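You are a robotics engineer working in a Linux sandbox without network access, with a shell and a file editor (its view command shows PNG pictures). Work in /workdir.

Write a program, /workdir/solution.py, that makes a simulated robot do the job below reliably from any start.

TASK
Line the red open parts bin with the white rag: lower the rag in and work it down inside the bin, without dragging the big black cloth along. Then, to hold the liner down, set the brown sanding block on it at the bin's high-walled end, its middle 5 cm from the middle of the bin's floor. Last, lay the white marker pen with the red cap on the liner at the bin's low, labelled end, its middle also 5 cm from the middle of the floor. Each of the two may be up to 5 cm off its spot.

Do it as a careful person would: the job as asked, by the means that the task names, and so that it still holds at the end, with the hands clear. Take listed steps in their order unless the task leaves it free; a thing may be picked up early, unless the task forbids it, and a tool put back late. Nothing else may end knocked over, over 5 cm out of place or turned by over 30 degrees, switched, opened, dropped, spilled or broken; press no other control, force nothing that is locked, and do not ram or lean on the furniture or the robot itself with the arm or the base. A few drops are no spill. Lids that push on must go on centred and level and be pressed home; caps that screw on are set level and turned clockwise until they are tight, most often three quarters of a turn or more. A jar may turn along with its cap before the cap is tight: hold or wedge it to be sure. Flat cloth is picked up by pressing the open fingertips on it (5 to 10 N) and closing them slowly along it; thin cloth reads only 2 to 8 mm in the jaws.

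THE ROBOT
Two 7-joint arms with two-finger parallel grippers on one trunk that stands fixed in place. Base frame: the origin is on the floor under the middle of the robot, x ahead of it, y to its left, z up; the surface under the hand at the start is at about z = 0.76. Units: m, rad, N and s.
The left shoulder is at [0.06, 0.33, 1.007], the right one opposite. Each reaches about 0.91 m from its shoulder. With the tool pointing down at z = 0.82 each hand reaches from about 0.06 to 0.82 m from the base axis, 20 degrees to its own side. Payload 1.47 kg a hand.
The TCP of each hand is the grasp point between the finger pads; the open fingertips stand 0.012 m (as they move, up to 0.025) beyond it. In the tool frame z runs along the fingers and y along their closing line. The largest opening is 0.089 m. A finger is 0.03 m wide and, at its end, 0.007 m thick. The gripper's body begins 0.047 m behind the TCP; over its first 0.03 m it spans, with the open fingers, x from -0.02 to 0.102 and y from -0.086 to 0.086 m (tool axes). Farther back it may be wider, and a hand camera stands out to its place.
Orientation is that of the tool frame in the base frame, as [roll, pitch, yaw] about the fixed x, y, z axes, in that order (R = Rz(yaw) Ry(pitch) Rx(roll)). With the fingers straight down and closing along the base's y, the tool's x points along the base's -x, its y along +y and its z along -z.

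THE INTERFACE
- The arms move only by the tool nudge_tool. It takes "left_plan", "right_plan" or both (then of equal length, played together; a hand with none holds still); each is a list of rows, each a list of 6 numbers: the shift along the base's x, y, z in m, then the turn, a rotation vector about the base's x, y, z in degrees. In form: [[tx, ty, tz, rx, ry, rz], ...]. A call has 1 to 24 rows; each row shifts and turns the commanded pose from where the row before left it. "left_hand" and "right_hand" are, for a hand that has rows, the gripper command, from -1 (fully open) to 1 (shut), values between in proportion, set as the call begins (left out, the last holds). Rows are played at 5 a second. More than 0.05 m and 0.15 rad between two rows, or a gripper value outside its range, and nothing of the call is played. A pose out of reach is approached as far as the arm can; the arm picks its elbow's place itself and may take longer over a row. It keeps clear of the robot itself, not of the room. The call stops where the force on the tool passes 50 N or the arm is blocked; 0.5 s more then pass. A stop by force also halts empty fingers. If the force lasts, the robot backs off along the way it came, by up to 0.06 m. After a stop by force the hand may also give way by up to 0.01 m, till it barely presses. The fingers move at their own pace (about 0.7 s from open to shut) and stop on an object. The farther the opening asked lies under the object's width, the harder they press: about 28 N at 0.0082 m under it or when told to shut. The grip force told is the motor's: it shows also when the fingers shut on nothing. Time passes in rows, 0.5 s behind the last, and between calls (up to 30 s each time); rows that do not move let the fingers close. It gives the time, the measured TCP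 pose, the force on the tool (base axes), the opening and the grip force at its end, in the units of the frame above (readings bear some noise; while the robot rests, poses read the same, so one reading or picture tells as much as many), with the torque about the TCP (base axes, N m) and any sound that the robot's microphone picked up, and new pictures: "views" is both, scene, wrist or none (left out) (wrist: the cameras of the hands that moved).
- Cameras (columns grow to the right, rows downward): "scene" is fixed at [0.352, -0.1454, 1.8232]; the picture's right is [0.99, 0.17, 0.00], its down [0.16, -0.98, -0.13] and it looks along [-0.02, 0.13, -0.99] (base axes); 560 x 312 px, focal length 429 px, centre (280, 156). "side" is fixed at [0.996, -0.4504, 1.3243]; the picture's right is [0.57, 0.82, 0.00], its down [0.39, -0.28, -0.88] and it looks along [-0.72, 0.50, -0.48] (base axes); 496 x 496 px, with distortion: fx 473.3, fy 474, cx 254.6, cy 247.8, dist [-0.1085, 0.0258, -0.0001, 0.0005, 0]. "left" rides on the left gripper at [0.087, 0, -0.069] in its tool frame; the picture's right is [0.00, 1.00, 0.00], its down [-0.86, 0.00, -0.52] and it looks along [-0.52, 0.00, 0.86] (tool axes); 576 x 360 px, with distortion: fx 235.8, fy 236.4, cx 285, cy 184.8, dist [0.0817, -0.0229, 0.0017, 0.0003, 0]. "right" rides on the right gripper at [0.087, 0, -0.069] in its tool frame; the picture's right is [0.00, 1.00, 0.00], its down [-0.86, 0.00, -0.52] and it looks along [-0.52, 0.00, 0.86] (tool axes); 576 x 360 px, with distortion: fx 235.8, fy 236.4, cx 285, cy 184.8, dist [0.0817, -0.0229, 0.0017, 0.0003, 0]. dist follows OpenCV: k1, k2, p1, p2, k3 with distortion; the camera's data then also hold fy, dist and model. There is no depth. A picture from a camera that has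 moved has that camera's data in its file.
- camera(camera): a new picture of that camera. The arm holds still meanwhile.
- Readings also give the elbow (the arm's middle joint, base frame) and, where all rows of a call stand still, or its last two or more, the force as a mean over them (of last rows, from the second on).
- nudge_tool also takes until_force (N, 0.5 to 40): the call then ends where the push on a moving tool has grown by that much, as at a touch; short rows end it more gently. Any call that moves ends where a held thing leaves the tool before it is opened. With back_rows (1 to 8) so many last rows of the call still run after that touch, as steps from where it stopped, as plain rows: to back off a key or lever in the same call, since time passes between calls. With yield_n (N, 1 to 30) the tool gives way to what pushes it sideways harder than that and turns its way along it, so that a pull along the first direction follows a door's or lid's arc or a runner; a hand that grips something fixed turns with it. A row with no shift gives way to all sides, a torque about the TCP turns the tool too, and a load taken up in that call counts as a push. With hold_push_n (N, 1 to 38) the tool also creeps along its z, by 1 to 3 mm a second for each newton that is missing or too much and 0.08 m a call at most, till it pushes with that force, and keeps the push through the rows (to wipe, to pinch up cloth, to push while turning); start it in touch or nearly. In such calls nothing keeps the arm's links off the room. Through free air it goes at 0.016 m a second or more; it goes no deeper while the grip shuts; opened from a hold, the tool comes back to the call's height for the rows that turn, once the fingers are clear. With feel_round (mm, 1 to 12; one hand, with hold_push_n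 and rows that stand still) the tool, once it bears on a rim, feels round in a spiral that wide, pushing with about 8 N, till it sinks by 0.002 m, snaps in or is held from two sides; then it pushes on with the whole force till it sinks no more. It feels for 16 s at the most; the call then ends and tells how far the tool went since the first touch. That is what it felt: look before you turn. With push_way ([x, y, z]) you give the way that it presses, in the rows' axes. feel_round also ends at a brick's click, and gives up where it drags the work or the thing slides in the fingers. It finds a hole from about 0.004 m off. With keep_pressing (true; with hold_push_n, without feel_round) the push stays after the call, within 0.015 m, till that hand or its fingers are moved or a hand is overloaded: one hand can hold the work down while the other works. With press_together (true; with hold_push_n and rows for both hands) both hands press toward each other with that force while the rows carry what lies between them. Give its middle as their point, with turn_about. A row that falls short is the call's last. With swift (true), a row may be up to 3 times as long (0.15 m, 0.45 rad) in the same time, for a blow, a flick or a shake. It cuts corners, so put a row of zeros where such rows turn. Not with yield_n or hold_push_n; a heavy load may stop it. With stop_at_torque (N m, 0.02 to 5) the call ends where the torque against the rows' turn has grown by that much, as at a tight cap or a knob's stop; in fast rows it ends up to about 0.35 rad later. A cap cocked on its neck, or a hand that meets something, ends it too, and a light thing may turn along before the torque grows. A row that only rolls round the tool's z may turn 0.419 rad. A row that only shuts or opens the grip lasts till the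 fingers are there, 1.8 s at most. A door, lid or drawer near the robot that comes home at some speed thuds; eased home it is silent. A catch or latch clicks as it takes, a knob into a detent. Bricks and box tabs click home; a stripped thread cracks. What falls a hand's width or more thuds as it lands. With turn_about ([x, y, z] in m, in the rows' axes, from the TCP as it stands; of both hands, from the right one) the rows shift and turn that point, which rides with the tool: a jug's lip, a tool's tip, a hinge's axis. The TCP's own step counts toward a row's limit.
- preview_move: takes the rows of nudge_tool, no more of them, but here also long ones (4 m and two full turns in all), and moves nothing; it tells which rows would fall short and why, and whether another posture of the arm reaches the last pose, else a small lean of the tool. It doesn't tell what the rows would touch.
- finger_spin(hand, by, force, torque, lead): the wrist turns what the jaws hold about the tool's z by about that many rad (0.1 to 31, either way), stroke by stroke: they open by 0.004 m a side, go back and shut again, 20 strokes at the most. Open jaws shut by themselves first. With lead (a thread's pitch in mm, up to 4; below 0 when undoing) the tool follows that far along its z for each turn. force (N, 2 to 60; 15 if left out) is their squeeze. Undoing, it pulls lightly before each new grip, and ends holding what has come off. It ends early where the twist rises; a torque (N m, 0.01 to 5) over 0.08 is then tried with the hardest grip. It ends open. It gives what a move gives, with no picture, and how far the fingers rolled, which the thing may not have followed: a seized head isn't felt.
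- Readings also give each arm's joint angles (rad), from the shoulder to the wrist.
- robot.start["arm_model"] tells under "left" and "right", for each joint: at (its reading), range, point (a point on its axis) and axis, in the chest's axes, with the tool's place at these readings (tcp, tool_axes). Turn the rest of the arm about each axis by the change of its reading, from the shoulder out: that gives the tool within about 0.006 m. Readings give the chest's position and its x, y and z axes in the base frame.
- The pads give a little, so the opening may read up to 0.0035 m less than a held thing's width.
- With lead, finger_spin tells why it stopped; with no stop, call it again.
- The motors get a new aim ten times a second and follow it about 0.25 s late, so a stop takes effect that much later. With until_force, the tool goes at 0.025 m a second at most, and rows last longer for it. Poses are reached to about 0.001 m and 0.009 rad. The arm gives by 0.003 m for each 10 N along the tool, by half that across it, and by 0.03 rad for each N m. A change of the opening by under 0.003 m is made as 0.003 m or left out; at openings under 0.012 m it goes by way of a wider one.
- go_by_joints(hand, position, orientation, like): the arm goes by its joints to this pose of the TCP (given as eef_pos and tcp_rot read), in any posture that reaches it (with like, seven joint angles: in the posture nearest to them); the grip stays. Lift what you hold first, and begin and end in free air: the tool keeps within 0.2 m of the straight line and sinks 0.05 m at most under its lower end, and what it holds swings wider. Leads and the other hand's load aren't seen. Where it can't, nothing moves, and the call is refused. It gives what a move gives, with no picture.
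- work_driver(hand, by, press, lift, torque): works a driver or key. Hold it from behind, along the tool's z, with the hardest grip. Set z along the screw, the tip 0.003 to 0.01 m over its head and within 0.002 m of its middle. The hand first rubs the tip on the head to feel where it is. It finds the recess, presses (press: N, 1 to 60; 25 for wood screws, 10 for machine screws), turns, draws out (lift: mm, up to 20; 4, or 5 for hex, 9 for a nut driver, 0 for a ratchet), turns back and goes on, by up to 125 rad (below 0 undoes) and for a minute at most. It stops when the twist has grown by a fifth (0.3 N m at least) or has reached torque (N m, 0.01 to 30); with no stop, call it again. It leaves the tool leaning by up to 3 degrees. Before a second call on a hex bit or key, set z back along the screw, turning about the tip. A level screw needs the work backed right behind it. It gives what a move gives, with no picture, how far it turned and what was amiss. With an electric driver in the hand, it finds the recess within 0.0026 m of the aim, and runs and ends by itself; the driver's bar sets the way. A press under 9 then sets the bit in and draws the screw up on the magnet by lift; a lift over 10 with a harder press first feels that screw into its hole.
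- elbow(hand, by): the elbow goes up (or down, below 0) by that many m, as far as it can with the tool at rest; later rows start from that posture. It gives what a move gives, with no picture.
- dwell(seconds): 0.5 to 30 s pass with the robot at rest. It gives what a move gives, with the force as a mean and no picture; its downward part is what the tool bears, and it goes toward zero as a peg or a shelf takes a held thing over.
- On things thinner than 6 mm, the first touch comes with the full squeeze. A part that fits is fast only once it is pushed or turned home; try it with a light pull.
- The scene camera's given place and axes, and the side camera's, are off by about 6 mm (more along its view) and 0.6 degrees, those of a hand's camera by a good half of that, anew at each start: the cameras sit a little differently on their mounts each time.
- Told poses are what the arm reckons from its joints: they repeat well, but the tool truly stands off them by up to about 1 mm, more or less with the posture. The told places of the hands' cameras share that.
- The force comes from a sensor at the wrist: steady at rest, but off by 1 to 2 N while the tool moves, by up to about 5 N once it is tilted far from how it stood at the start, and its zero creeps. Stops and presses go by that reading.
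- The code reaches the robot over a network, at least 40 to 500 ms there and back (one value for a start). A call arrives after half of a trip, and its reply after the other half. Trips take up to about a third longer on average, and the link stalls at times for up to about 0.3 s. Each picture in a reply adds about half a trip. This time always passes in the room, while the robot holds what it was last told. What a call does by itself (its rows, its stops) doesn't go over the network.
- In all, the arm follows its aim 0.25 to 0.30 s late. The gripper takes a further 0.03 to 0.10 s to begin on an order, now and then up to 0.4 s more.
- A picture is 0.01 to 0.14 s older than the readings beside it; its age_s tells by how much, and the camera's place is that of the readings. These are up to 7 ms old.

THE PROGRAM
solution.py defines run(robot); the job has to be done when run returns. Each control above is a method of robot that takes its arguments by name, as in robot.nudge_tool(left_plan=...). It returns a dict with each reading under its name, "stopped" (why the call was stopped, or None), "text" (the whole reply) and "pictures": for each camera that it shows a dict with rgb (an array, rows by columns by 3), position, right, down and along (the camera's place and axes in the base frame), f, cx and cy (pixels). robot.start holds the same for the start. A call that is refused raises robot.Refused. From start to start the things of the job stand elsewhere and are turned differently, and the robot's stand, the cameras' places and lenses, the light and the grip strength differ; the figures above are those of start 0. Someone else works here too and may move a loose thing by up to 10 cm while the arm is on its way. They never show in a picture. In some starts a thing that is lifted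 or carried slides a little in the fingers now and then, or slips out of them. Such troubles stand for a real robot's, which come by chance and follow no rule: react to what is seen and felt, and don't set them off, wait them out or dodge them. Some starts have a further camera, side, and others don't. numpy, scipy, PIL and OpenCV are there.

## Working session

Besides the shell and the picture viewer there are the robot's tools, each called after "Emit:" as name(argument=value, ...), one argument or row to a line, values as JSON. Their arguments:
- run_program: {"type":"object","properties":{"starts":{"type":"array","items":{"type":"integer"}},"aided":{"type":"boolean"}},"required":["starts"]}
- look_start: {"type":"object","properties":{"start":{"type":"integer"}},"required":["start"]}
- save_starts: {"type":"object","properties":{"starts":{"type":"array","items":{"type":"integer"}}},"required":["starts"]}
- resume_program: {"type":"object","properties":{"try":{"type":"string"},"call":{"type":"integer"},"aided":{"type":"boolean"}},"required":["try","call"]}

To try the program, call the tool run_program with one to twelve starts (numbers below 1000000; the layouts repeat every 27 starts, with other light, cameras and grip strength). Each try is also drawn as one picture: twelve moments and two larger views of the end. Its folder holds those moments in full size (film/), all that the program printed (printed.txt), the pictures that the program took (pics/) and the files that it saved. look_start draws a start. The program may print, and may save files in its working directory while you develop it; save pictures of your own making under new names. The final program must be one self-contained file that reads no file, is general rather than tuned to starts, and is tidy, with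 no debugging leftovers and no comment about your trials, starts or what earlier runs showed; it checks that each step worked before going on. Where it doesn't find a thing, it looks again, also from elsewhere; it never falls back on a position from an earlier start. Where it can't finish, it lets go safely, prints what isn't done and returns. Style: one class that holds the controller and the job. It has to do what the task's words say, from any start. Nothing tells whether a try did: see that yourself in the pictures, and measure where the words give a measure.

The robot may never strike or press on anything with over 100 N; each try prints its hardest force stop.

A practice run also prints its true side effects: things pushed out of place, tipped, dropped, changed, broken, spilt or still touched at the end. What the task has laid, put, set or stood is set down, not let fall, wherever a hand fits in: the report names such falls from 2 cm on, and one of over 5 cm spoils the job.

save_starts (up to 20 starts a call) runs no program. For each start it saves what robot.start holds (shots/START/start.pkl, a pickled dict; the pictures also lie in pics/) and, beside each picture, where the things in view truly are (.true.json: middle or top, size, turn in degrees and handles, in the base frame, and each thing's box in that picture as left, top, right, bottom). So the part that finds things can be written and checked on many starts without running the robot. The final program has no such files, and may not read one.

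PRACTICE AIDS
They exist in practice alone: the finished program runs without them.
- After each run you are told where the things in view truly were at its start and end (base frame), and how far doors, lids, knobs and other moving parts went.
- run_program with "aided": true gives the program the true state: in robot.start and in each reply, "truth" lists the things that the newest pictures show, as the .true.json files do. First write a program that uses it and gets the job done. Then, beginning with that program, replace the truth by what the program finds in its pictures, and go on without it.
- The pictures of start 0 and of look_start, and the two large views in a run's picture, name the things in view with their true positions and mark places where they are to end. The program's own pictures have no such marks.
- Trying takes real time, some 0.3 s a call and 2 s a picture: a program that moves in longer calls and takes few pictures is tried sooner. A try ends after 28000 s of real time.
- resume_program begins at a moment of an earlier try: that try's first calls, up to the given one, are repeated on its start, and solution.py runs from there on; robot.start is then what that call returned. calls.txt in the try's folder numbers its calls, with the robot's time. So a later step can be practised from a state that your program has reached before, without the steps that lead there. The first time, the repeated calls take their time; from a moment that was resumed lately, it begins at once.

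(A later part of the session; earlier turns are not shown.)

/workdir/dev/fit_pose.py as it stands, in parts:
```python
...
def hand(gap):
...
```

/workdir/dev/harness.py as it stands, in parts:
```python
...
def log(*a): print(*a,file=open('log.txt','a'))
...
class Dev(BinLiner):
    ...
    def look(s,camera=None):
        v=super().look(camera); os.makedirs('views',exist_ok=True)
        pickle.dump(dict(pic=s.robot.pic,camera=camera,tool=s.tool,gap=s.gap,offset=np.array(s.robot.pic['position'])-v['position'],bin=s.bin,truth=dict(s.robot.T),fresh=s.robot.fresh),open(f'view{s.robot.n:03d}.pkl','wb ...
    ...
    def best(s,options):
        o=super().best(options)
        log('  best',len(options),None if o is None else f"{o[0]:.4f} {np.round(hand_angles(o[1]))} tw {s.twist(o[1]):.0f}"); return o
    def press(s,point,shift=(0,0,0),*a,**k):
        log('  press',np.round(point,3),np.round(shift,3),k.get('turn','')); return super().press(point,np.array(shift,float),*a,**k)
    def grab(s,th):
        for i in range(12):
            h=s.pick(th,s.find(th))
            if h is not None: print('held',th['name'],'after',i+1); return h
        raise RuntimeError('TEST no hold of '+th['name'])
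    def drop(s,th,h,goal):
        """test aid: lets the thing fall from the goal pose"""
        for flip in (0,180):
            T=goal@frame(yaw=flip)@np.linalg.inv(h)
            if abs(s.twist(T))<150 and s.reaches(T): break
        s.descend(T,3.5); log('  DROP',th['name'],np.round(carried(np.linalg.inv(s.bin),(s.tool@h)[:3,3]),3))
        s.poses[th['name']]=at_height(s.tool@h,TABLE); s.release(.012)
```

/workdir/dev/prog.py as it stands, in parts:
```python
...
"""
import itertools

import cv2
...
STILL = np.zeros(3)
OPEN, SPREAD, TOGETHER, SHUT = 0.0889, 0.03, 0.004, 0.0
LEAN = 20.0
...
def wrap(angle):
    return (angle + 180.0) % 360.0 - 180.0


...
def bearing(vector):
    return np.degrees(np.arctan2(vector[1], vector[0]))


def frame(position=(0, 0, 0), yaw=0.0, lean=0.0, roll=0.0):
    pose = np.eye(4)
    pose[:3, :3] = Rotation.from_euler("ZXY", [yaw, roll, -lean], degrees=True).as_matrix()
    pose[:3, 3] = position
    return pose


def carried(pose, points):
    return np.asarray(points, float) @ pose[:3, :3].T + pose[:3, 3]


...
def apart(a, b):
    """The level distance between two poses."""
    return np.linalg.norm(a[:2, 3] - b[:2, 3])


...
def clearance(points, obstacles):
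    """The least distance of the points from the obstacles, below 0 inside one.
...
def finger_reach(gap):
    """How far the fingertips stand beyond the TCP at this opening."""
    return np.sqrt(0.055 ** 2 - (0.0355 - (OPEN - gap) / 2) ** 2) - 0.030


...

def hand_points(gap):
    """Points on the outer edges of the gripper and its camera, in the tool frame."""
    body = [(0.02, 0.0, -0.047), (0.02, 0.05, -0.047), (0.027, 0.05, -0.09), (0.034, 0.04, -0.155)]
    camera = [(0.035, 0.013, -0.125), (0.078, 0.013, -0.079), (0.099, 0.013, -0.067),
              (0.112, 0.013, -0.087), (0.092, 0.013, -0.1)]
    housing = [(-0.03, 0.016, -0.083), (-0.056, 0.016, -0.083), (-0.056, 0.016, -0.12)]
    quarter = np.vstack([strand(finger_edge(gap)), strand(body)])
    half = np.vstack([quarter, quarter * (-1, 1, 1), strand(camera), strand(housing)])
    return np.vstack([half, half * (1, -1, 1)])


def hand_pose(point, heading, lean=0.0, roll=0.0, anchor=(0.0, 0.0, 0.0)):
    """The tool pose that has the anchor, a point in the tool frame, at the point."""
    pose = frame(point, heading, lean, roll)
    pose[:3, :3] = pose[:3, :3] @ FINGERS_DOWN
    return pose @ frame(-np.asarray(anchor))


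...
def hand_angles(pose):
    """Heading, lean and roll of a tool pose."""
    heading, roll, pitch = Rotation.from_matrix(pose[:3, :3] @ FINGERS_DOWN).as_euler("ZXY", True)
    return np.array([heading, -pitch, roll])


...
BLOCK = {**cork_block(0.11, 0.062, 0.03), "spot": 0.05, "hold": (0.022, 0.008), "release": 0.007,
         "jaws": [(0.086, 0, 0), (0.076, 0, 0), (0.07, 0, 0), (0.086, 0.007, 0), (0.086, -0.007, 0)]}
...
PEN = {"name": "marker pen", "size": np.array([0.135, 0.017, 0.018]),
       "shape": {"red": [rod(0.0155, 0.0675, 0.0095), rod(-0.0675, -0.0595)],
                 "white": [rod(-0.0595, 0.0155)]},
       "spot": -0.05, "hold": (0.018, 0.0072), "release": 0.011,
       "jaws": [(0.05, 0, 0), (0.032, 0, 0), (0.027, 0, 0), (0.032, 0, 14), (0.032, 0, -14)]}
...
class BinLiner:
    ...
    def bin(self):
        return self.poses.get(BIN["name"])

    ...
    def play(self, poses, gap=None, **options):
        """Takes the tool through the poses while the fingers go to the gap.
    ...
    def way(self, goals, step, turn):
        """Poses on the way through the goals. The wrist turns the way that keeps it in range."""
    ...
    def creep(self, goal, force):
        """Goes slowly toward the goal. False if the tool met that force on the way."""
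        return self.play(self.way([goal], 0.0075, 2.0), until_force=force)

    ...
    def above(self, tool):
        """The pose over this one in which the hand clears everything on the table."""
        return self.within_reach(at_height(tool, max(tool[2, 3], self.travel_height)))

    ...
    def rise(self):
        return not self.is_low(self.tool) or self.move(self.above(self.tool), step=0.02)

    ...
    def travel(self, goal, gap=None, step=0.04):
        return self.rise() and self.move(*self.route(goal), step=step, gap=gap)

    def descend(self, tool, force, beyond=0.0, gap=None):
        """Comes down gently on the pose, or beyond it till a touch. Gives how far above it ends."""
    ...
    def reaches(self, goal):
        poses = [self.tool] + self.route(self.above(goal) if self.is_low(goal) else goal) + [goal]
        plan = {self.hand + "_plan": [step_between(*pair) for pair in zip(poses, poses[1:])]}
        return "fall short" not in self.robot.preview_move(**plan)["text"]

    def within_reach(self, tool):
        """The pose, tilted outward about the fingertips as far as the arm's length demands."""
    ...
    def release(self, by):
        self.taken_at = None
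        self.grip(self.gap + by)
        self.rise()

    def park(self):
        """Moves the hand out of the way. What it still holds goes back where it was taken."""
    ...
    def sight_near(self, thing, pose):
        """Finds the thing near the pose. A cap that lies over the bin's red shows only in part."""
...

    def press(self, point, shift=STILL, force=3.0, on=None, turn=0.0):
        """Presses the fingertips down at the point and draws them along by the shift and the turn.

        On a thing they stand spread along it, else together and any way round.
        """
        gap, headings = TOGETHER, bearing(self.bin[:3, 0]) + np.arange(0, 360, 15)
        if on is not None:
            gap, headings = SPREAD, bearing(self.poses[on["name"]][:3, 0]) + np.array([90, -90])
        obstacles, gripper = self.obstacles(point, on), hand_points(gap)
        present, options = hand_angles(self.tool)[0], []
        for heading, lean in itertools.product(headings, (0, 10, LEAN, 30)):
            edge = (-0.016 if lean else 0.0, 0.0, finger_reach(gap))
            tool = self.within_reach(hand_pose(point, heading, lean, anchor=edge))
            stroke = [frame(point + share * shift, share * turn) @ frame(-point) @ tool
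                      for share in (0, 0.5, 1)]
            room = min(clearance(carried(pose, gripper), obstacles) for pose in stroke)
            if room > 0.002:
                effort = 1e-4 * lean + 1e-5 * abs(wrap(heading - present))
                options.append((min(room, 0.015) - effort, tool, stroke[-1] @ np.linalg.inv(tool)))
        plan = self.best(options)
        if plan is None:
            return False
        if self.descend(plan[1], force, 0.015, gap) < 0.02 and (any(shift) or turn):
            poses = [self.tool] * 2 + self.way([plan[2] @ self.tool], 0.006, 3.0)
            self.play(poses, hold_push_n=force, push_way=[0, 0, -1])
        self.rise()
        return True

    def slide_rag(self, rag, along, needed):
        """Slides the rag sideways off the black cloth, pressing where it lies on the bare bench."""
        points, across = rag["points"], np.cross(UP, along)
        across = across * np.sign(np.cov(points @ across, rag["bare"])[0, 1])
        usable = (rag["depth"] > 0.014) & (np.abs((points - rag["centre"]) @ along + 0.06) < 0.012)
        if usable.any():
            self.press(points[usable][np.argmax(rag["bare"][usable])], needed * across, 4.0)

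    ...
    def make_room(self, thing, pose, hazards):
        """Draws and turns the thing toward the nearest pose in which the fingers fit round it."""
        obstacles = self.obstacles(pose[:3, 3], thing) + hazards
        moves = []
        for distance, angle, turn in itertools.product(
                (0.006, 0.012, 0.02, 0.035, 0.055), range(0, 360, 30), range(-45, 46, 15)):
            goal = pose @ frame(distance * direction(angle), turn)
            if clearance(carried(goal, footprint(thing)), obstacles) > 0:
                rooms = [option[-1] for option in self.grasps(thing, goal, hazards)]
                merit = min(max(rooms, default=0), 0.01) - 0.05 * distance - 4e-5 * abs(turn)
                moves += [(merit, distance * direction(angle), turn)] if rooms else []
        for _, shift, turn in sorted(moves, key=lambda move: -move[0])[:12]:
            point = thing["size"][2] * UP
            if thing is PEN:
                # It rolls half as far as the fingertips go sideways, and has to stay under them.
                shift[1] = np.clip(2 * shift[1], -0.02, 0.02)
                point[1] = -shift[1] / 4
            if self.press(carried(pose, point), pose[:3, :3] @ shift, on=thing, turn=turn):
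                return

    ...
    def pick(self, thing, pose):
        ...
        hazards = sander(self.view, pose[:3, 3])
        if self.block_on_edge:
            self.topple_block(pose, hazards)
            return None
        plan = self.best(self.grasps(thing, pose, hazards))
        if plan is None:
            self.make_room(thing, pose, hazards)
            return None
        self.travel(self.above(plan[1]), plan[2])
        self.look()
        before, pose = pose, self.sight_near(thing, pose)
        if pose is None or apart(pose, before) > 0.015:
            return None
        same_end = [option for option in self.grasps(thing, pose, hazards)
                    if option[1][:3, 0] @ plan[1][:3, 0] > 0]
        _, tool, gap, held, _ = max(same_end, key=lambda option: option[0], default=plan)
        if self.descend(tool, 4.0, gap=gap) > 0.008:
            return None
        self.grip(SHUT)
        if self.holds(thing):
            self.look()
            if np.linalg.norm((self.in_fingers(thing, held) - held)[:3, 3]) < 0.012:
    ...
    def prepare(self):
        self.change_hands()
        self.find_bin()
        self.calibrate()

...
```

```bash
cd /workdir; sed -n '/^#103 /,/^#122 /p' runs/026_start12/log.txt | cut -c1-150; echo; sed -n '/^#76 /,/^#90 /p' runs/026_start14/log.txt | cut -c1-150 | uniq
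```

```text
#103 t=238.6/524 l n=21 until=3.00 [0.329, 0.118, 0.803] F [-0.2, 1.3, 0.0] gap 0.0301 J7 -1.0 STOP row 21 (left hand): force by as much as was a
#104 t=240.5/530 l n=6 hold_=3.00 [0.335, 0.138, 0.8] F [0.0, 1.0, 0.5] gap 0.0301 J7 -1.1 
  truth marker pen [0.327, 0.126, 0.77] 1.0 -> [0.333, 0.146, 0.77] 1.0 36
#105 t=242.9/536 l n=9 [0.335, 0.138, 0.95] F [0.0, 1.3, -0.1] gap 0.0301 J7 -0.9 
#106 t=244.5/539 l n=4 left_=-1.00 [0.331, 0.189, 1.015] F [0.0, 0.9, 0.1] gap 0.0888 J7 -0.9 
  #107 see red bin [ 0.325 -0.001  0.76 ] err [-1.   1.  -0.5] 0.4 tilt 0 [0.55 0.99 0.08] sc 16256
  #107 see marker pen [0.335 0.147 0.76 ] err [ 2.1  1.4 -1. ] -1.0 tilt 36 [1.   0.8  0.01] sc 973
  best 6 0.0142 [ -0.  20. -14.] tw 32
#108 t=249.6/548 l n=16 left_=0.28 [0.345, 0.153, 0.951] F [0.2, 0.7, 0.0] gap 0.0317 J7 0.7 
  #109 see marker pen None
#110 t=251.9/553 l n=4 left_=-1.00 [0.27, 0.149, 1.016] F [0.6, 0.2, -0.1] gap 0.0888 J7 0.8 
  #111 see red bin [0.324 0.001 0.76 ] err [-2.3  2.9 -0.5] -0.5 tilt 0 [0.94 0.99 0.04] sc 36321
  #111 see marker pen [0.336 0.148 0.76 ] err [ 2.6  1.8 -1. ] -1.0 tilt 36 [1.   0.77 0.02] sc 1029
  best 6 0.0142 [ -0.  20. -14.] tw 32
#112 t=254.7/561 l n=4 left_=0.28 [0.345, 0.154, 0.95] F [0.4, 0.4, -0.3] gap 0.032 J7 0.7 
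  #113 see marker pen None
#114 t=256.7/566 l n=4 left_=-1.00 [0.271, 0.15, 1.016] F [0.4, 0.1, -0.2] gap 0.0883 J7 0.8 
  #115 see red bin [0.323 0.    0.76 ] err [-2.8  2.4 -0.5] -0.2 tilt 0 [0.94 0.99 0.04] sc 36374
  #115 see marker pen [0.335 0.148 0.76 ] err [ 2.3  2.1 -1. ] -0.9 tilt 36 [1.   0.76 0.02] sc 1026
  best 6 0.0142 [  0.  20. -14.] tw 32
#116 t=259.0/570 l n=4 left_=0.28 [0.346, 0.154, 0.95] F [0.3, 0.7, 0.0] gap 0.0323 J7 0.7 
  #117 see marker pen None
#118 t=261.0/574 l n=4 left_=-1.00 [0.27, 0.151, 1.015] F [0.4, -0.1, -0.1] gap 0.0888 J7 0.8 
  #119 see red bin [0.323 0.    0.76 ] err [-2.8  2.4 -0.5] -0.2 tilt 0 [0.94 0.99 0.04] sc 36215
  #119 see marker pen [0.335 0.148 0.76 ] err [ 1.8  2.  -1. ] -1.0 tilt 36 [1.   0.75 0.02] sc 1019
  best 6 0.0142 [ -0.  20. -14.] tw 32
#120 t=263.8/581 l n=4 left_=0.28 [0.344, 0.153, 0.95] F [0.3, 0.5, 0.0] gap 0.032 J7 0.7 
  #121 see marker pen None
#122 t=265.8/585 l n=4 left_=-1.00 [0.269, 0.15, 1.015] F [0.6, 0.1, -0.3] gap 0.0883 J7 0.9 

#76 t=217.1/490 l n=22 until=3.00 [0.393, 0.123, 0.804] F [-0.2, 1.5, -0.6] gap 0.0304 J7 -0.4 STOP row 22 (left hand): force by as much as was a
#77 t=219.8/496 l n=6 hold_=3.00 [0.394, 0.144, 0.805] F [1.0, -0.1, 7.2] gap 0.0296 J7 -0.5 
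  truth marker pen [0.393, 0.13, 0.769] 30.0 -> [0.394, 0.149, 0.769] 30.0 8
#78 t=222.6/501 l n=9 [0.393, 0.146, 0.948] F [-0.3, 1.1, -0.3] gap 0.0296 J7 -0.3 
#79 t=224.7/506 l n=4 left_=-1.00 [0.362, 0.187, 1.015] F [-0.1, 0.9, -0.1] gap 0.0889 J7 -0.3 
  #80 see red bin [0.452 0.031 0.76 ] err [-3.2  0.2 -0.5] -0.5 tilt 0 [0.57 0.99 0.1 ] sc 17923
  #80 see marker pen [0.393 0.15  0.76 ] err [-0.9  0.   0. ] -0.4 tilt 0 [1.   0.78 0.01] sc 896
  best 2 0.0105 [-150.   20.   14.] tw -121
#81 t=230.8/518 l n=16 left_=0.28 [0.382, 0.15, 0.95] F [0.5, 0.8, -0.5] gap 0.032 J7 -1.7 
  #82 see marker pen None
#83 t=233.8/524 l n=4 left_=-1.00 [0.449, 0.182, 1.016] F [0.7, 0.0, -0.3] gap 0.0885 J7 -1.7 
  #84 see red bin [0.454 0.03  0.76 ] err [-1.3 -1.3 -0.5] 0.4 tilt 0 [0.9  1.   0.09] sc 35799
  #84 see marker pen [0.393 0.15  0.76 ] err [-1.   0.3  0. ] 0.1 tilt 0 [1.   0.81 0.01] sc 976
  best 2 0.0130 [-150.   20.   14.] tw -121
#85 t=237.3/534 l n=4 left_=0.28 [0.382, 0.15, 0.95] F [0.6, 0.6, -0.5] gap 0.032 J7 -1.7 
  #86 see marker pen None
#87 t=240.2/541 l n=4 left_=-1.00 [0.448, 0.184, 1.015] F [0.6, 0.1, -0.3] gap 0.0889 J7 -1.7 
  #88 see red bin [0.454 0.03  0.76 ] err [-1.3 -1.3 -0.5] 0.7 tilt 0 [0.9  1.   0.09] sc 35851
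  #88 see marker pen [0.393 0.151 0.76 ] err [-1.   1.1  0. ] 0.5 tilt 0 [1.   0.84 0.01] sc 1069
  best 2 0.0138 [-150.   20.   14.] tw -120
#89 t=244.0/551 l n=4 left_=0.28 [0.382, 0.151, 0.95] F [0.6, 0.6, -0.3] gap 0.0316 J7 -1.7 
  #90 see marker pen None
#91 t=247.0/559 l n=4 left_=-1.00 [0.448, 0.185, 1.015] F [0.6, 0.0, -0.4] gap 0.0889 J7 -1.7 
  #92 see red bin [0.454 0.03  0.76 ] err [-1.1 -1.2 -0.5] 0.4 tilt 0 [0.89 1.   0.09] sc 35869
  #92 see marker pen [0.393 0.151 0.76 ] err [-0.9  0.5  0. ] -0.3 tilt 0 [1.   0.84 0.01] sc 1026
  best 2 0.0131 [-150.   20.   14.] tw -121
#93 t=250.7/567 l n=4 left_=0.28 [0.382, 0.151, 0.95] F [0.6, 0.5, -0.3] gap 0.032 J7 -1.7 
  #94 see marker pen None
#95 t=253.6/575 l n=4 left_=-1.00 [0.45, 0.184, 1.015] F [0.3, -0.2, -0.3] gap 0.0889 J7 -1.7 
  #96 see red bin [0.454 0.029 0.76 ] err [-1.5 -1.8 -0.5] 0.7 tilt 0 [0.9  1.   0.09] sc 36133
  #96 see marker pen [0.393 0.15  0.76 ] err [-0.9  0.1  0. ] 0.4 tilt 0 [1.   0.84 0.02] sc 1037
  best 2 0.0134 [-150.   20.   14.] tw -120
#97 t=257.1/582 l n=4 left_=0.28 [0.381, 0.151, 0.951] F [0.5, 0.4, -0.5] gap 0.032 J7 -1.7 
  #98 see marker pen None
#99 t=260.1/588 l n=4 left_=-1.00 [0.449, 0.184, 1.015] F [0.6, -0.3, -0.5] gap 0.0889 J7 -1.7 
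  #100 see red bin [0.453 0.03  0.76 ] err [-1.8 -1.4 -0.5] 0.4 tilt 0 [0.9  1.   0.09] sc 35885
  #100 see marker pen [0.393 0.15  0.76 ] err [-1.1  0.3  0. ] 0.5 tilt 0 [1.   0.76 0.01] sc 898
  best 2 0.0130 [-150.   20.   14.] tw -120
#101 t=263.8/596 l n=4 left_=0.28 [0.381, 0.15, 0.95] F [0.6, 0.7, -0.3] gap 0.032 J7 -1.7 
  #102 see marker pen None
#103 t=266.7/604 l n=4 left_=-1.00 [0.448, 0.184, 1.015] F [0.5, -0.1, -0.3] gap 0.0889 J7 -1.7 
  #104 see red bin [0.453 0.03  0.76 ] err [-1.8 -1.4 -0.5] 0.4 tilt 0 [0.89 1.   0.09] sc 35808
  #104 see marker pen [0.393 0.151 0.76 ] err [-1.4  0.5  0. ] -0.1 tilt 0 [1.   0.85 0.01] sc 1041
  best 2 0.0133 [-150.   20.   14.] tw -121
#105 t=270.3/614 l n=4 left_=0.28 [0.382, 0.15, 0.95] F [0.4, 0.4, -0.5] gap 0.0316 J7 -1.7 
  #106 see marker pen None
#107 t=273.2/622 l n=4 left_=-1.00 [0.449, 0.184, 1.015] F [0.9, -0.4, -0.5] gap 0.0889 J7 -1.7 
  #108 see red bin [0.453 0.03  0.76 ] err [-1.8 -1.4 -0.5] 0.4 tilt 0 [0.89 1.   0.09] sc 36223
  #108 see marker pen [0.392 0.151 0.76 ] err [-1.6  0.6  0. ] 0.6 tilt 0 [1.   0.83 0.01] sc 1019
  best 2 0.0135 [-149.   20.   14.] tw -120
#109 t=277.0/630 l n=4 left_=0.28 [0.381, 0.15, 0.95] F [0.6, 0.6, -0.5] gap 0.032 J7 -1.7 
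  #110 see marker pen None
#111 t=280.0/636 l n=4 left_=-1.00 [0.448, 0.184, 1.016] F [0.6, -0.3, -0.4] gap 0.0885 J7 -1.7 
  #112 see red bin [0.454 0.03  0.76 ] err [-0.9 -1.1 -0.5] 0.4 tilt 0 [0.89 1.   0.1 ] sc 35764
  #112 see marker pen [0.393 0.15  0.76 ] err [-1.1  0.3  0. ] -0.2 tilt 0 [1.   0.85 0.02] sc 1024
  best 2 0.0130 [-150.   20.   14.] tw -121
#113 t=283.3/641 l n=4 left_=0.28 [0.382, 0.152, 0.949] F [0.6, 0.5, -0.4] gap 0.0316 J7 -1.7 
  #114 see marker pen None
#115 t=286.2/646 l n=4 left_=-1.00 [0.45, 0.182, 1.015] F [0.6, -0.4, -0.4] gap 0.0889 J7 -1.8 
  #116 see red bin [0.453 0.03  0.76 ] err [-2.  -1.  -0.5] 0.4 tilt 0 [0.9  1.   0.09] sc 36180
  #116 see marker pen [0.393 0.151 0.76 ] err [-1.3  0.9  0. ] 0.1 tilt 0 [1.   0.85 0.01] sc 1023
  best 2 0.0131 [-150.   20.   14.] tw -121
#117 t=289.4/653 l n=4 left_=0.28 [0.381, 0.151, 0.95] F [0.7, 0.4, -0.5] gap 0.032 J7 -1.7 
  #118 see marker pen None
#119 t=292.6/661 l n=4 left_=-1.00 [0.449, 0.184, 1.016] F [0.8, -0.1, -0.6] gap 0.0885 J7 -1.7 
  #120 see red bin [0.453 0.03  0.76 ] err [-1.8 -1.4 -0.5] 0.4 tilt 0 [0.89 1.   0.09] sc 36177
  #120 see marker pen [0.393 0.151 0.76 ] err [-1.3  0.6  0. ] 0.2 tilt 0 [1.   0.81 0.01] sc 953
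  best 2 0.0133 [-150.   20.   14.] tw -121
#121 t=296.3/669 l n=4 left_=0.28 [0.382, 0.151, 0.95] F [0.4, 0.5, -0.4] gap 0.032 J7 -1.7 
  #122 see marker pen None
#123 t=302.9/680 l n=24 left_=-1.00 [0.322, 0.506, 1.113] F [-0.7, 0.1, -0.2] gap 0.0889 J7 -0.2 
#124 t=304.2/682 l n=2 left_=-1.00 [0.319, 0.521, 1.12] F [-0.7, 0.2, 0.0] gap 0.0889 J7 -0.1 
```

```bash
cd /workdir; cat > dev/ed.py <<'E'
p='/workdir/dev/prog.py'; s=open(p).read()
def swap(a,b,new):
    global s
    i=s.index(a); j=s.index(b,i); s=s[:i]+new+s[j:]
def rep(a,b):
    global s
    assert s.count(a)==1,(a,s.count(a)); s=s.replace(a,b)
def save():
    compile(s,p,'exec'); open(p,'w').write(s)
E
python3 - <<'E'
import sys; sys.path.insert(0,'dev')
from ed import *
swap('    def press(self','    def slide_rag','''    def press(self, point, shift=STILL, force=3.0, on=None, turn=0.0):
        """Presses the fingertips down at the point and draws them along by the shift and the turn.

        On a thing they stand spread along it or, close to a wall, rolled away from that.
        False if there is no room for the hand.
        """
        axis = bearing((self.bin if on is None else self.poses[on["name"]])[:3, 0])
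        if on is None:
            styles = itertools.product([TOGETHER], range(0, 360, 15), (0, 10, LEAN), [0])
        else:
            styles = [*itertools.product([SPREAD], (90, -90), (0, 10, LEAN, 30), [0]),
                      *itertools.product([TOGETHER], (0, 180), (0, LEAN), (25, -25, 35, -35))]
        obstacles, present, options = self.obstacles(point, on), hand_angles(self.tool)[0], []
        for gap, heading, lean, roll in styles:
            edge = (-0.016 * np.sign(lean), (gap / 2 + 0.007) * np.sign(roll), finger_reach(gap))
            tool = self.within_reach(hand_pose(point, axis + heading, lean, roll, edge))
            stroke = [frame(point + part * shift, part * turn) @ frame(-point) for part in (0, 0.5, 1)]
            room = min(clearance(carried(move @ tool, hand_points(gap)), obstacles) for move in stroke)
            if room > 0.002:
                effort = 1e-4 * (lean + 3 * abs(roll)) + 1e-5 * abs(wrap(axis + heading - present))
                options.append((min(room, 0.015) - effort, tool, gap, stroke[-1]))
        plan = self.best(options)
        if plan is None:
            return False
        _, tool, gap, stroke = plan
        if self.descend(tool, force, 0.015, gap) < 0.02 and (any(shift) or turn):
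            poses = [self.tool] * 2 + self.way([stroke @ self.tool], 0.006, 3.0)
            self.play(poses, hold_push_n=force, push_way=[0, 0, -1])
        self.rise()
        return True

''')
rep("def hand_points(gap):","@functools.lru_cache\ndef hand_points(gap):")
rep("import itertools\n","import functools\nimport itertools\n")
rep('''        self.travel(self.above(plan[1]), plan[2])
        self.look()
        before, pose = pose, self.sight_near(thing, pose)
        if pose is None or apart(pose, before) > 0.015:
            return None
''','''        self.travel(self.above(plan[1]), OPEN)
        self.look()
        self.sight_near(thing, pose)
        before, pose = pose, self.poses[thing["name"]]
        if apart(pose, before) > 0.015:
            return None
''')
rep("""                shift[1] = np.clip(2 * shift[1], -0.02, 0.02)
                point[1] = -shift[1] / 4
""","""                shift[1] = np.clip(2 * shift[1], -0.024, 0.024)
                point[1] = -shift[1] / 4
""")
save()
E
cat > solution.py <<'E'
import sys; sys.path.insert(0,'/workdir/dev')
from harness import *
def run(robot):
    d=Dev(robot); rng=np.random.default_rng(int(1e4*d.robot.T['red parts bin']['centre'][0]))
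    d.prepare()
    # stand the block on edge: drop it from a hand rolled by 70 degrees
    h=d.grab(BLOCK); T=d.taken_at; p=(T@h)[:3,3]
    hd=hand_angles(T)[0]
    for r in (65,-65):
        G=hand_pose(p+(0,0,.095),hd,0,r)
        if d.reaches(G) and clearance(carried(G,hand_points(.07)),d.obstacles(p,BLOCK))>.01:
            d.travel(d.above(G)); d.creep(G,3.5); log('  DROP edge'); d.release(.02); break
    else: d.descend(T,3.5,.01); d.release(.012); print('no roll')
    try: d.grab(BLOCK); d.descend(d.taken_at,3.5,.01); d.release(.012)
    except RuntimeError as e: print(e)
    for th,near in ((PEN,(.02,.04)),):
        h=d.grab(th); p=carried(np.linalg.inv(d.bin),d.tool[:3,3]); gap=rng.uniform(*near); skew=rng.uniform(-15,15)
        if abs(p[0])/.075>abs(p[1])/.1175: G=frame((np.sign(p[0])*(.075+gap),rng.uniform(-.05,.05),.075),90+skew)
        else: G=frame((0,np.sign(p[1])*(.1175+gap),.075),skew)
        d.drop(th,h,d.bin@G)
        try: d.grab(th)
        except RuntimeError as e: print(e)
    d.park()
E
```

```text
(no output)
```

Emit:
run_program(
  starts=[3,10,12,14,17,20],
  aided=true,
)

```text
start 3: the program ran to its end; ended at 183 s after 95 calls; force stops 0; side effects: marker was dropped, not set down; marker pen was let fall 6 cm into its place; picture: runs/027_start3/film.png
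truly, at the start (base frame, m): white rag middle [0.728, -0.035, 0.771], its own corners [[0.571, -0.034, 0.762], [0.65, -0.093, 0.761], [0.902, -0.116, 0.761], [0.785, 0.069, 0.761]], 90% lying open; red parts bin middle [0.394, -0.058, 0.822], turned -79.0 degrees; sanding block middle [0.432, -0.225, 0.775], turned -157.0 degrees; reject bin top [0.394, -0.058, 0.764], turned -79.0 degrees; marker pen middle [0.29, 0.161, 0.769], turned 67.0 degrees
truly, at the end (base frame, m): white rag middle [0.728, -0.035, 0.771], its own corners [[0.571, -0.034, 0.762], [0.65, -0.093, 0.761], [0.902, -0.116, 0.761], [0.785, 0.069, 0.761]], 90% lying open; red parts bin middle [0.394, -0.058, 0.822], turned -79.0 degrees; sanding block middle [0.383, -0.232, 0.775], turned -126.0 degrees; reject bin top [0.394, -0.058, 0.764], turned -79.0 degrees; marker pen middle [0.33, 0.071, 0.769], turned 6.0 degrees; sander lever middle [0.63, -0.421, 0.867], turned to -11.0 degrees (shut -11.0, open 1.0); air sander middle [0.63, -0.434, 0.818], turned -90.0 degrees
truly, parts that move: sander lever turns from -11 (shut) to 1 (open) degrees: -11 at the start, -11 to -11 on the way, -11 at the end; sander pad turns from 0 (shut) to 360 (open) degrees: -0 at the start, -0 to -0 on the way, -0 at the end
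held sanding block after 1
held sanding block after 1
held marker pen after 1
held marker pen after 1

start 10: the program ran to its end; ended at 236 s after 116 calls; force stops 0; side effects: none; picture: runs/027_start10/film.png
truly, at the start (base frame, m): white rag middle [0.778, -0.085, 0.771], its own corners [[0.621, -0.084, 0.762], [0.7, -0.143, 0.761], [0.952, -0.166, 0.761], [0.835, 0.019, 0.761]], 90% lying open; red parts bin middle [0.452, -0.1, 0.822], turned 169.0 degrees; sanding block middle [0.49, -0.408, 0.775], turned -147.0 degrees; reject bin top [0.452, -0.1, 0.764], turned 169.0 degrees; marker pen middle [0.421, 0.145, 0.769], turned -147.0 degrees
truly, at the end (base frame, m): white rag middle [0.778, -0.085, 0.771], its own corners [[0.621, -0.084, 0.762], [0.7, -0.143, 0.761], [0.952, -0.166, 0.761], [0.835, 0.019, 0.761]], 90% lying open; red parts bin middle [0.452, -0.1, 0.822], turned 169.0 degrees; sanding block middle [0.394, -0.371, 0.775], turned -98.0 degrees; reject bin top [0.452, -0.1, 0.764], turned 169.0 degrees; marker pen middle [0.491, 0.065, 0.77], turned -19.0 degrees; sander lever middle [0.68, -0.471, 0.867], turned to -11.0 degrees (shut -11.0, open 1.0)
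truly, parts that move: sander lever turns from -11 (shut) to 1 (open) degrees: -11 at the start, -11 to -11 on the way, -11 at the end; sander pad turns from 0 (shut) to 360 (open) degrees: -0 at the start, -0 to -0 on the way, -0 at the end; blow gun trigger turns from 0 (shut) to 15 (open) degrees: -0 at the start, -0 to -0 on the way, -0 at the end
held sanding block after 2
held sanding block after 1
held marker pen after 1
held marker pen after 2

start 12: the program ran to its end; ended at 316 s after 173 calls; force stops 0; side effects: sanding block was dropped, not set down; sanding block was let fall 6 cm into its place; picture: runs/027_start12/film.png
truly, at the start (base frame, m): white rag middle [0.728, -0.035, 0.771], its own corners [[0.571, -0.034, 0.762], [0.65, -0.093, 0.761], [0.902, -0.116, 0.761], [0.785, 0.069, 0.761]], 90% lying open; red parts bin middle [0.326, -0.002, 0.822], turned -87.0 degrees; sanding block middle [0.44, -0.198, 0.775], turned 69.0 degrees; reject bin top [0.326, -0.002, 0.764], turned -87.0 degrees; marker pen middle [0.29, 0.186, 0.769], turned -28.0 degrees; sander lever middle [0.63, -0.421, 0.867], turned to -11.0 degrees (shut -11.0, open 1.0)
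truly, at the end (base frame, m): white rag middle [0.728, -0.035, 0.771], its own corners [[0.571, -0.034, 0.762], [0.65, -0.093, 0.761], [0.902, -0.116, 0.761], [0.785, 0.069, 0.761]], 90% lying open; red parts bin middle [0.326, -0.002, 0.822], turned -87.0 degrees; sanding block middle [0.397, -0.172, 0.775], turned 10.0 degrees; reject bin top [0.326, -0.002, 0.764], turned -87.0 degrees; marker pen middle [0.465, 0.126, 0.769], turned 6.0 degrees; sander lever middle [0.63, -0.421, 0.867], turned to -11.0 degrees (shut -11.0, open 1.0)
truly, parts that move: sander lever turns from -11 (shut) to 1 (open) degrees: -11 at the start, -11 to -11 on the way, -11 at the end; sander pad turns from 0 (shut) to 360 (open) degrees: -0 at the start, -0 to -0 on the way, -0 at the end
held sanding block after 4
held sanding block after 2
held marker pen after 3
held marker pen after 2

start 14: the program ran to its end; ended at 234 s after 103 calls; force stops 0; side effects: sanding block was dropped, not set down; marker was dropped, not set down; sanding block was let fall 5 cm into its place; marker pen was let fall 6 cm into its place; picture: runs/027_start14/film.png
truly, at the start (base frame, m): white rag middle [0.778, 0.015, 0.771], its own corners [[0.621, 0.016, 0.762], [0.7, -0.043, 0.761], [0.952, -0.066, 0.761], [0.835, 0.119, 0.761]], 90% lying open; red parts bin middle [0.452, 0.032, 0.822], turned -71.0 degrees; sanding block middle [0.477, -0.159, 0.775], turned 84.0 degrees; reject bin top [0.452, 0.032, 0.764], turned -71.0 degrees; marker pen middle [0.379, 0.34, 0.769], turned -113.0 degrees
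truly, at the end (base frame, m): white rag middle [0.778, 0.015, 0.771], its own corners [[0.621, 0.016, 0.762], [0.7, -0.043, 0.761], [0.952, -0.066, 0.761], [0.835, 0.119, 0.761]], 90% lying open; red parts bin middle [0.452, 0.032, 0.822], turned -71.0 degrees; sanding block middle [0.433, -0.216, 0.775], turned 110.0 degrees; reject bin top [0.452, 0.032, 0.764], turned -71.0 degrees; marker pen middle [0.383, 0.139, 0.77], turned 12.0 degrees
truly, parts that move: sander lever turns from -11 (shut) to 1 (open) degrees: -11 at the start, -11 to -11 on the way, -11 at the end; sander pad turns from 0 (shut) to 360 (open) degrees: -0 at the start, -0 to -0 on the way, -0 at the end
held sanding block after 1
held sanding block after 1
held marker pen after 1
held marker pen after 2

start 17: the program ran to its end; ended at 270 s after 121 calls; force stops 0; side effects: marker was dropped, not set down; marker pen was let fall 6 cm into its place; picture: runs/027_start17/film.png
truly, at the start (base frame, m): white rag middle [0.728, -0.035, 0.771], its own corners [[0.571, -0.034, 0.762], [0.65, -0.093, 0.761], [0.902, -0.116, 0.761], [0.785, 0.069, 0.761]], 90% lying open; red parts bin middle [0.404, -0.046, 0.822], turned -138.0 degrees; sanding block middle [0.437, -0.279, 0.775], turned -71.0 degrees; reject bin top [0.404, -0.046, 0.764], turned -138.0 degrees; marker pen middle [0.333, 0.122, 0.769], turned 2.0 degrees
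truly, at the end (base frame, m): white rag middle [0.728, -0.035, 0.771], its own corners [[0.571, -0.034, 0.762], [0.65, -0.093, 0.761], [0.902, -0.116, 0.761], [0.785, 0.069, 0.761]], 90% lying open; red parts bin middle [0.4, -0.05, 0.823], turned -137.0 degrees; sanding block middle [0.463, -0.258, 0.775], turned -38.0 degrees; reject bin top [0.4, -0.05, 0.764], turned -137.0 degrees; marker pen middle [0.466, 0.067, 0.769], turned 117.0 degrees; sander lever middle [0.63, -0.421, 0.867], turned to -11.0 degrees (shut -11.0, open 1.0); air sander middle [0.63, -0.434, 0.818], turned -90.0 degrees
truly, parts that move: sander lever turns from -11 (shut) to 1 (open) degrees: -11 at the start, -11 to -11 on the way, -11 at the end; sander pad turns from 0 (shut) to 360 (open) degrees: -0 at the start, -0 to -0 on the way, -0 at the end; blow gun trigger turns from 0 (shut) to 15 (open) degrees: -0 at the start, -0 to -0 on the way, -0 at the end
held sanding block after 1
held sanding block after 1
held marker pen after 2
held marker pen after 3

start 20: the program ran to its end; ended at 235 s after 144 calls; force stops 0; side effects: marker was dropped, not set down; marker pen was let fall 13 cm into its place; picture: runs/027_start20/film.png
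truly, at the start (base frame, m): white rag middle [0.728, 0.015, 0.771], its own corners [[0.571, 0.016, 0.762], [0.65, -0.043, 0.761], [0.902, -0.066, 0.761], [0.785, 0.119, 0.761]], 90% lying open; red parts bin middle [0.384, 0.134, 0.822], turned -161.0 degrees; sanding block middle [0.547, -0.207, 0.775], turned 146.0 degrees; reject bin top [0.384, 0.134, 0.764], turned -161.0 degrees; marker pen middle [0.427, 0.371, 0.769], turned -148.0 degrees
truly, at the end (base frame, m): white rag middle [0.728, 0.015, 0.771], its own corners [[0.571, 0.016, 0.762], [0.65, -0.043, 0.761], [0.902, -0.066, 0.761], [0.785, 0.119, 0.761]], 90% lying open; red parts bin middle [0.384, 0.134, 0.823], turned -161.0 degrees; sanding block middle [0.537, -0.151, 0.775], turned -163.0 degrees; reject bin top [0.384, 0.134, 0.764], turned -161.0 degrees; marker pen middle [0.351, 0.259, 0.769], turned -164.0 degrees; sander lever middle [0.63, -0.371, 0.867], turned to -11.0 degrees (shut -11.0, open 1.0)
truly, parts that move: sander lever turns from -11 (shut) to 1 (open) degrees: -11 at the start, -11 to -11 on the way, -11 at the end; sander pad turns from 0 (shut) to 360 (open) degrees: -0 at the start, -0 to -0 on the way, -0 at the end
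held sanding block after 1
held sanding block after 1
held marker pen after 1
TEST no hold of marker pen
```

```bash
cd /workdir; for s in 3 10 12 14 17 20; do echo "== $s"; grep -A400 DROP runs/027_start$s/log.txt | grep -E 'DROP|  press|truth (sand|mark|red)|EDGE \[' | sed 's/truth //; s/sanding //; s/marker //' | awk '/->/{split($0,a,"->"); print $1, a[2]; next}{print}' | grep -v '0\.9[0-9]*\] [-0-9.]* [0-9]*$' | cut -c1-100 | head -14; done; grep -E 'truth (sand|mark)|DROP' runs/021_start14/log.txt | awk '/->/{split($0,a,"->"); print $2, a[2]}' | head -12
```

```text
== 3
  DROP edge
block  [0.383, -0.231, 0.775] -126.0 0
block  [0.384, -0.231, 0.787] -126.0 0
block  [0.383, -0.232, 0.775] -126.0 0
pen  [0.332, 0.043, 0.842] 7.0 11
  DROP pen [-0.107 -0.036  0.076]
pen  [0.33, 0.073, 0.768] 6.0 175
pen  [0.33, 0.071, 0.779] 6.0 177
pen  [0.33, 0.07, 0.769] 6.0 176
== 10
  DROP edge
block  [0.393, -0.371, 0.775] -98.0 0
  #39 see block EDGE [ 0.402 -0.377  0.76 ] err [ 8.8 -5.5 16. ] 1.9 tilt 0 [1.   0.91 0.35] sc 2107
block  [0.394, -0.371, 0.795] -98.0 1
block  [0.394, -0.371, 0.775] -98.0 0
pen  [0.476, 0.058, 0.845] -19.0 0
  DROP pen [-0.    -0.155  0.075]
pen  [0.478, 0.057, 0.769] -19.0 17
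  press [0.478 0.053 0.778] [0.018 0.019 0.   ] 0
pen  [0.491, 0.067, 0.77] -19.0 76
pen  [0.491, 0.066, 0.782] -19.0 70
pen  [0.491, 0.065, 0.77] -19.0 70
== 12
  DROP edge
block  [0.409, -0.134, 0.775] 7.0 180
  press [ 0.409 -0.134  0.79 ] [-0.013 -0.032  0.   ] 0
block  [0.396, -0.165, 0.775] 9.0 180
block  [0.397, -0.172, 0.792] 9.0 178
block  [0.397, -0.172, 0.778] 9.0 180
pen  [0.357, 0.147, 0.769] -29.0 0
pen  [0.439, 0.112, 0.781] 7.0 48
  DROP pen [-0.108  0.005  0.189]
pen  [0.438, 0.103, 0.769] 5.0 0
  press [0.44  0.1   0.778] [0.028 0.027 0.   ] 0
pen  [0.466, 0.124, 0.769] 6.0 7
pen  [0.465, 0.126, 0.775] 6.0 18
== 14
  DROP edge
block  [0.434, -0.217, 0.775] 110.0 0
block  [0.433, -0.216, 0.792] 110.0 0
block  [0.434, -0.216, 0.775] 110.0 0
pen  [0.388, 0.129, 0.842] 10.0 8
  DROP pen [-0.113 -0.029  0.075]
pen  [0.384, 0.128, 0.769] 12.0 18
  press [0.386 0.123 0.778] [-0.005  0.024  0.   ] 0
pen  [0.382, 0.139, 0.77] 12.0 51
pen  [0.383, 0.139, 0.779] 12.0 46
pen  [0.382, 0.138, 0.77] 12.0 46
== 17
  DROP edge
block  [0.463, -0.258, 0.775] -38.0 0
block  [0.464, -0.258, 0.795] -38.0 0
block  [0.463, -0.258, 0.775] -38.0 0
pen  [0.411, 0.151, 0.769] 6.0 18
pen  [0.451, 0.055, 0.846] 128.0 18
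  DROP pen [-0.098 -0.044  0.078]
pen  [0.448, 0.051, 0.769] 127.0 18
  press [0.444 0.047 0.778] [0.019 0.014 0.   ] 0
pen  [0.458, 0.058, 0.768] 127.0 57
  press [0.452 0.053 0.778] [0.019 0.014 0.   ] -15
pen  [0.472, 0.068, 0.768] 118.0 63
pen  [0.466, 0.066, 0.781] 117.0 16
pen  [0.466, 0.067, 0.769] 117.0 16
== 20
  DROP edge
block  [0.537, -0.151, 0.775] -163.0 0
block  [0.537, -0.151, 0.785] -163.0 2
block  [0.537, -0.151, 0.776] -163.0 1
pen  [0.338, 0.28, 0.845] -174.0 4
  DROP pen [-0.    -0.149  0.076]
pen  [0.342, 0.28, 0.769] -172.0 18
  press [0.342 0.274 0.778] [-0.003  0.024  0.   ] -15
pen  [0.339, 0.304, 0.768] 178.0 54
pen  [0.348, 0.292, 0.769] 172.0 18
  press [0.345 0.287 0.778] [0.003 0.024 0.   ] 0
pen  [0.35, 0.303, 0.768] 172.0 54
pen  [0.349, 0.274, 0.78] -178.0 73
pen  [0.351, 0.259, 0.769] -164.0 179
sanding  [0.477, -0.159, 0.937] 84.0 0
sanding  [0.477, -0.159, 0.867] 84.0 0
sanding  [0.492, -0.146, 0.775] 136.0 0
sanding  [0.493, -0.146, 0.937] 135.0 0
sanding  [0.492, -0.186, 0.937] 135.0 0
sanding  [0.492, -0.186, 0.775] 135.0 0
marker  [0.377, 0.34, 0.926] -112.0 6
marker  [0.376, 0.34, 0.856] -112.0 6
marker  [0.379, 0.342, 0.769] -112.0 18
marker  [0.378, 0.342, 0.928] -112.0 18
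marker  [0.379, 0.302, 0.927] -112.0 19
marker  [0.379, 0.302, 0.769] -112.0 18
```

```bash
cd /workdir; grep -A400 'DROP marker' runs/027_start20/log.txt | grep -v 'see red bin' | cut -c1-150 | sed -n 1,75p
```

```text
  DROP marker pen [-0.    -0.149  0.076]
#63 t=137.1/263 l n=2 left_=0.35 [0.347, 0.279, 0.866] F [0.2, -0.6, 1.0] gap 0.0288 J7 0.5 
  truth marker pen [0.338, 0.28, 0.845] -174.0 -> [0.342, 0.28, 0.769] -172.0 18
#64 t=138.9/265 l n=6 [0.346, 0.28, 0.949] F [0.2, -0.7, 0.6] gap 0.0288 J7 0.4 
#65 t=140.4/267 l n=4 left_=-1.00 [0.274, 0.273, 1.015] F [0.3, -0.6, 0.8] gap 0.0887 J7 0.4 
  #66 see marker pen [0.341 0.28  0.76 ] err [-1.2 -0.1  0. ] -0.5 tilt 18 [1.   0.78 0.01] sc 917
  best 0 None
  press [0.342 0.274 0.778] [-0.003  0.024  0.   ] -15
  best 4 0.0025 [  7.  20. -35.] tw 17
#67 t=143.8/276 l n=6 left_=0.91 [0.347, 0.283, 0.95] F [0.5, -0.9, 1.7] gap 0.004 J7 0.1 
#68 t=151.6/289 l n=22 until=3.00 [0.347, 0.283, 0.802] F [0.6, -1.1, 1.7] gap 0.004 J7 -1.3 STOP row 22 (left hand): force by as much as was a
#69 t=153.7/296 l n=7 hold_=3.00 [0.346, 0.305, 0.801] F [0.4, -1.7, 3.4] gap 0.0035 J7 -1.4 
  truth marker pen [0.341, 0.286, 0.768] -172.0 -> [0.339, 0.304, 0.768] 178.0 54
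#70 t=156.1/300 l n=9 [0.345, 0.305, 0.95] F [0.5, -0.9, 1.4] gap 0.004 J7 -0.8 
#71 t=158.2/302 l n=7 left_=-1.00 [0.278, 0.295, 1.016] F [0.2, -0.4, 0.8] gap 0.0885 J7 -0.6 
  #72 see marker pen [0.338 0.305 0.76 ] err [-0.5  0.6  1. ] -0.3 tilt 54 [1.   0.82 0.01] sc 947
  best 2 0.0142 [ -2.  20. -14.] tw 2
#73 t=160.7/306 l n=5 left_=-1.00 [0.349, 0.31, 0.95] F [0.3, -0.6, 1.2] gap 0.0885 J7 -0.6 
  #74 see marker pen [0.339 0.304 0.76 ] err [-0.3  0.3  1. ] -0.9 tilt 54 [1.   0.82 0.01] sc 1301
#75 t=162.1/309 l n=2 left_=0.28 [0.348, 0.31, 0.95] F [0.5, -0.6, 1.1] gap 0.0325 J7 -0.6 
#76 t=169.0/318 l n=21 until=4.00 [0.348, 0.31, 0.794] F [0.3, -0.4, 1.1] gap 0.0325 J7 -1.2 
#77 t=170.4/320 l n=2 left_=1.00 [0.348, 0.31, 0.794] F [0.4, -0.5, 1.2] gap 0.0168 J7 -1.2 
  in_fingers err [-0.5  0.7  5.2] -0.7 tilt 53 -> err [-1.5  0.8  5.2] -0.7 tilt 53
#79 t=173.0/328 l n=11 [0.348, 0.31, 0.977] F [0.1, -0.5, 1.0] gap 0.0 J7 -0.6 STOP row 10 (left hand): the held thing left the tool; the commanded po
  truth marker pen [0.339, 0.304, 0.768] 178.0 -> [0.348, 0.292, 0.769] 172.0 18
#80 t=174.4/330 l n=2 left_=0.28 [0.348, 0.31, 0.977] F [0.4, -0.7, 1.1] gap 0.032 J7 -0.6 
#81 t=175.9/332 l n=4 left_=-1.00 [0.274, 0.309, 1.015] F [0.3, -0.5, 0.8] gap 0.0887 J7 -0.5 
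  #82 see marker pen [0.346 0.293 0.76 ] err [-1.8  0.9  0. ] -0.2 tilt 18 [1.   0.79 0.01] sc 947
  best 0 None
  press [0.345 0.287 0.778] [0.003 0.024 0.   ] 0
  best 9 0.0045 [ -8.   0. -35.] tw -1
#83 t=180.3/341 l n=9 left_=0.91 [0.346, 0.293, 0.95] F [0.2, -0.7, 0.6] gap 0.0045 J7 -0.7 
#84 t=187.4/351 l n=22 until=3.00 [0.346, 0.293, 0.801] F [0.0, -0.7, 0.9] gap 0.0045 J7 -1.0 STOP row 22 (left hand): force by as much as was a
#85 t=189.2/354 l n=6 hold_=3.00 [0.35, 0.317, 0.799] F [0.4, -0.4, 0.5] gap 0.0045 J7 -1.0 
  truth marker pen [0.348, 0.293, 0.769] 172.0 -> [0.35, 0.303, 0.768] 172.0 54
#86 t=191.6/359 l n=9 [0.349, 0.317, 0.951] F [0.2, -0.6, 0.6] gap 0.0045 J7 -0.7 
#87 t=194.1/362 l n=9 left_=-1.00 [0.283, 0.307, 1.015] F [0.3, -0.4, 0.8] gap 0.0887 J7 -0.6 
  #88 see marker pen [0.348 0.303 0.76 ] err [-1.8 -0.2  1. ] -0.1 tilt 54 [1.   0.82 0.01] sc 954
  best 2 0.0142 [ -8.  20. -14.] tw -4
#89 t=196.7/368 l n=4 left_=-1.00 [0.358, 0.308, 0.95] F [0.1, -0.5, 0.9] gap 0.0887 J7 -0.7 
  #90 see marker pen [0.349 0.302 0.76 ] err [-1. -1.  1.] -0.5 tilt 54 [1.   0.83 0.01] sc 1364
#91 t=198.1/373 l n=2 left_=0.28 [0.359, 0.306, 0.95] F [0.2, -0.7, 1.0] gap 0.032 J7 -0.7 
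#92 t=205.1/386 l n=21 until=4.00 [0.36, 0.306, 0.794] F [0.4, -0.5, 1.3] gap 0.032 J7 -1.2 
#93 t=206.5/389 l n=2 left_=1.00 [0.359, 0.306, 0.794] F [0.5, -0.4, 1.1] gap 0.0168 J7 -1.2 
  in_fingers err [0.2 0.2 5.4] -0.6 tilt 54 -> err [-1.7  0.5  5.4] -0.6 tilt 54
#95 t=209.4/398 l n=11 [0.359, 0.307, 0.981] F [0.6, -0.6, 0.9] gap 0.0 J7 -0.6 STOP row 11 (left hand): the held thing left the tool; the commanded p
  truth marker pen [0.349, 0.302, 0.768] 172.0 -> [0.349, 0.274, 0.78] -178.0 73
#96 t=210.8/400 l n=2 left_=0.28 [0.359, 0.307, 0.981] F [0.5, -0.3, 0.9] gap 0.032 J7 -0.6 
  truth marker pen [0.349, 0.274, 0.78] -178.0 -> [0.351, 0.259, 0.769] -164.0 179
#97 t=212.3/401 l n=4 left_=-1.00 [0.285, 0.313, 1.015] F [0.5, -0.2, 0.7] gap 0.0887 J7 -0.5 
  #98 see marker pen [0.35  0.262 0.76 ] err [-1.4  3.1  0. ] 0.6 tilt 179 [1.   0.77 0.01] sc 909
  best 0 None
  press [0.351 0.256 0.778] [0.019 0.031 0.   ] 0
  best 0 None
  press [0.351 0.256 0.778] [-0.007  0.023  0.   ] 0
  best 0 None
  press [0.351 0.256 0.778] [-0.033  0.015  0.   ] 0
  best 0 None
  press [0.351 0.256 0.778] [0.019 0.031 0.   ] -15
  best 0 None
  press [0.351 0.256 0.778] [0.019 0.031 0.   ] 15
  best 0 None
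  press [0.351 0.256 0.778] [-0.007  0.023  0.   ] -15
  best 0 None
  press [0.351 0.256 0.778] [-0.007  0.023  0.   ] 15
  best 0 None
  press [0.351 0.256 0.778] [-0.033  0.015  0.   ] -15
  best 0 None
  press [0.351 0.256 0.778] [-0.033  0.015  0.   ] 15
  best 0 None
  press [0.351 0.256 0.778] [0.019 0.031 0.   ] -30
  best 0 None
  press [0.351 0.256 0.778] [0.019 0.031 0.   ] 30
  best 0 None
  press [0.351 0.256 0.778] [-0.007  0.023  0.   ] -30
```

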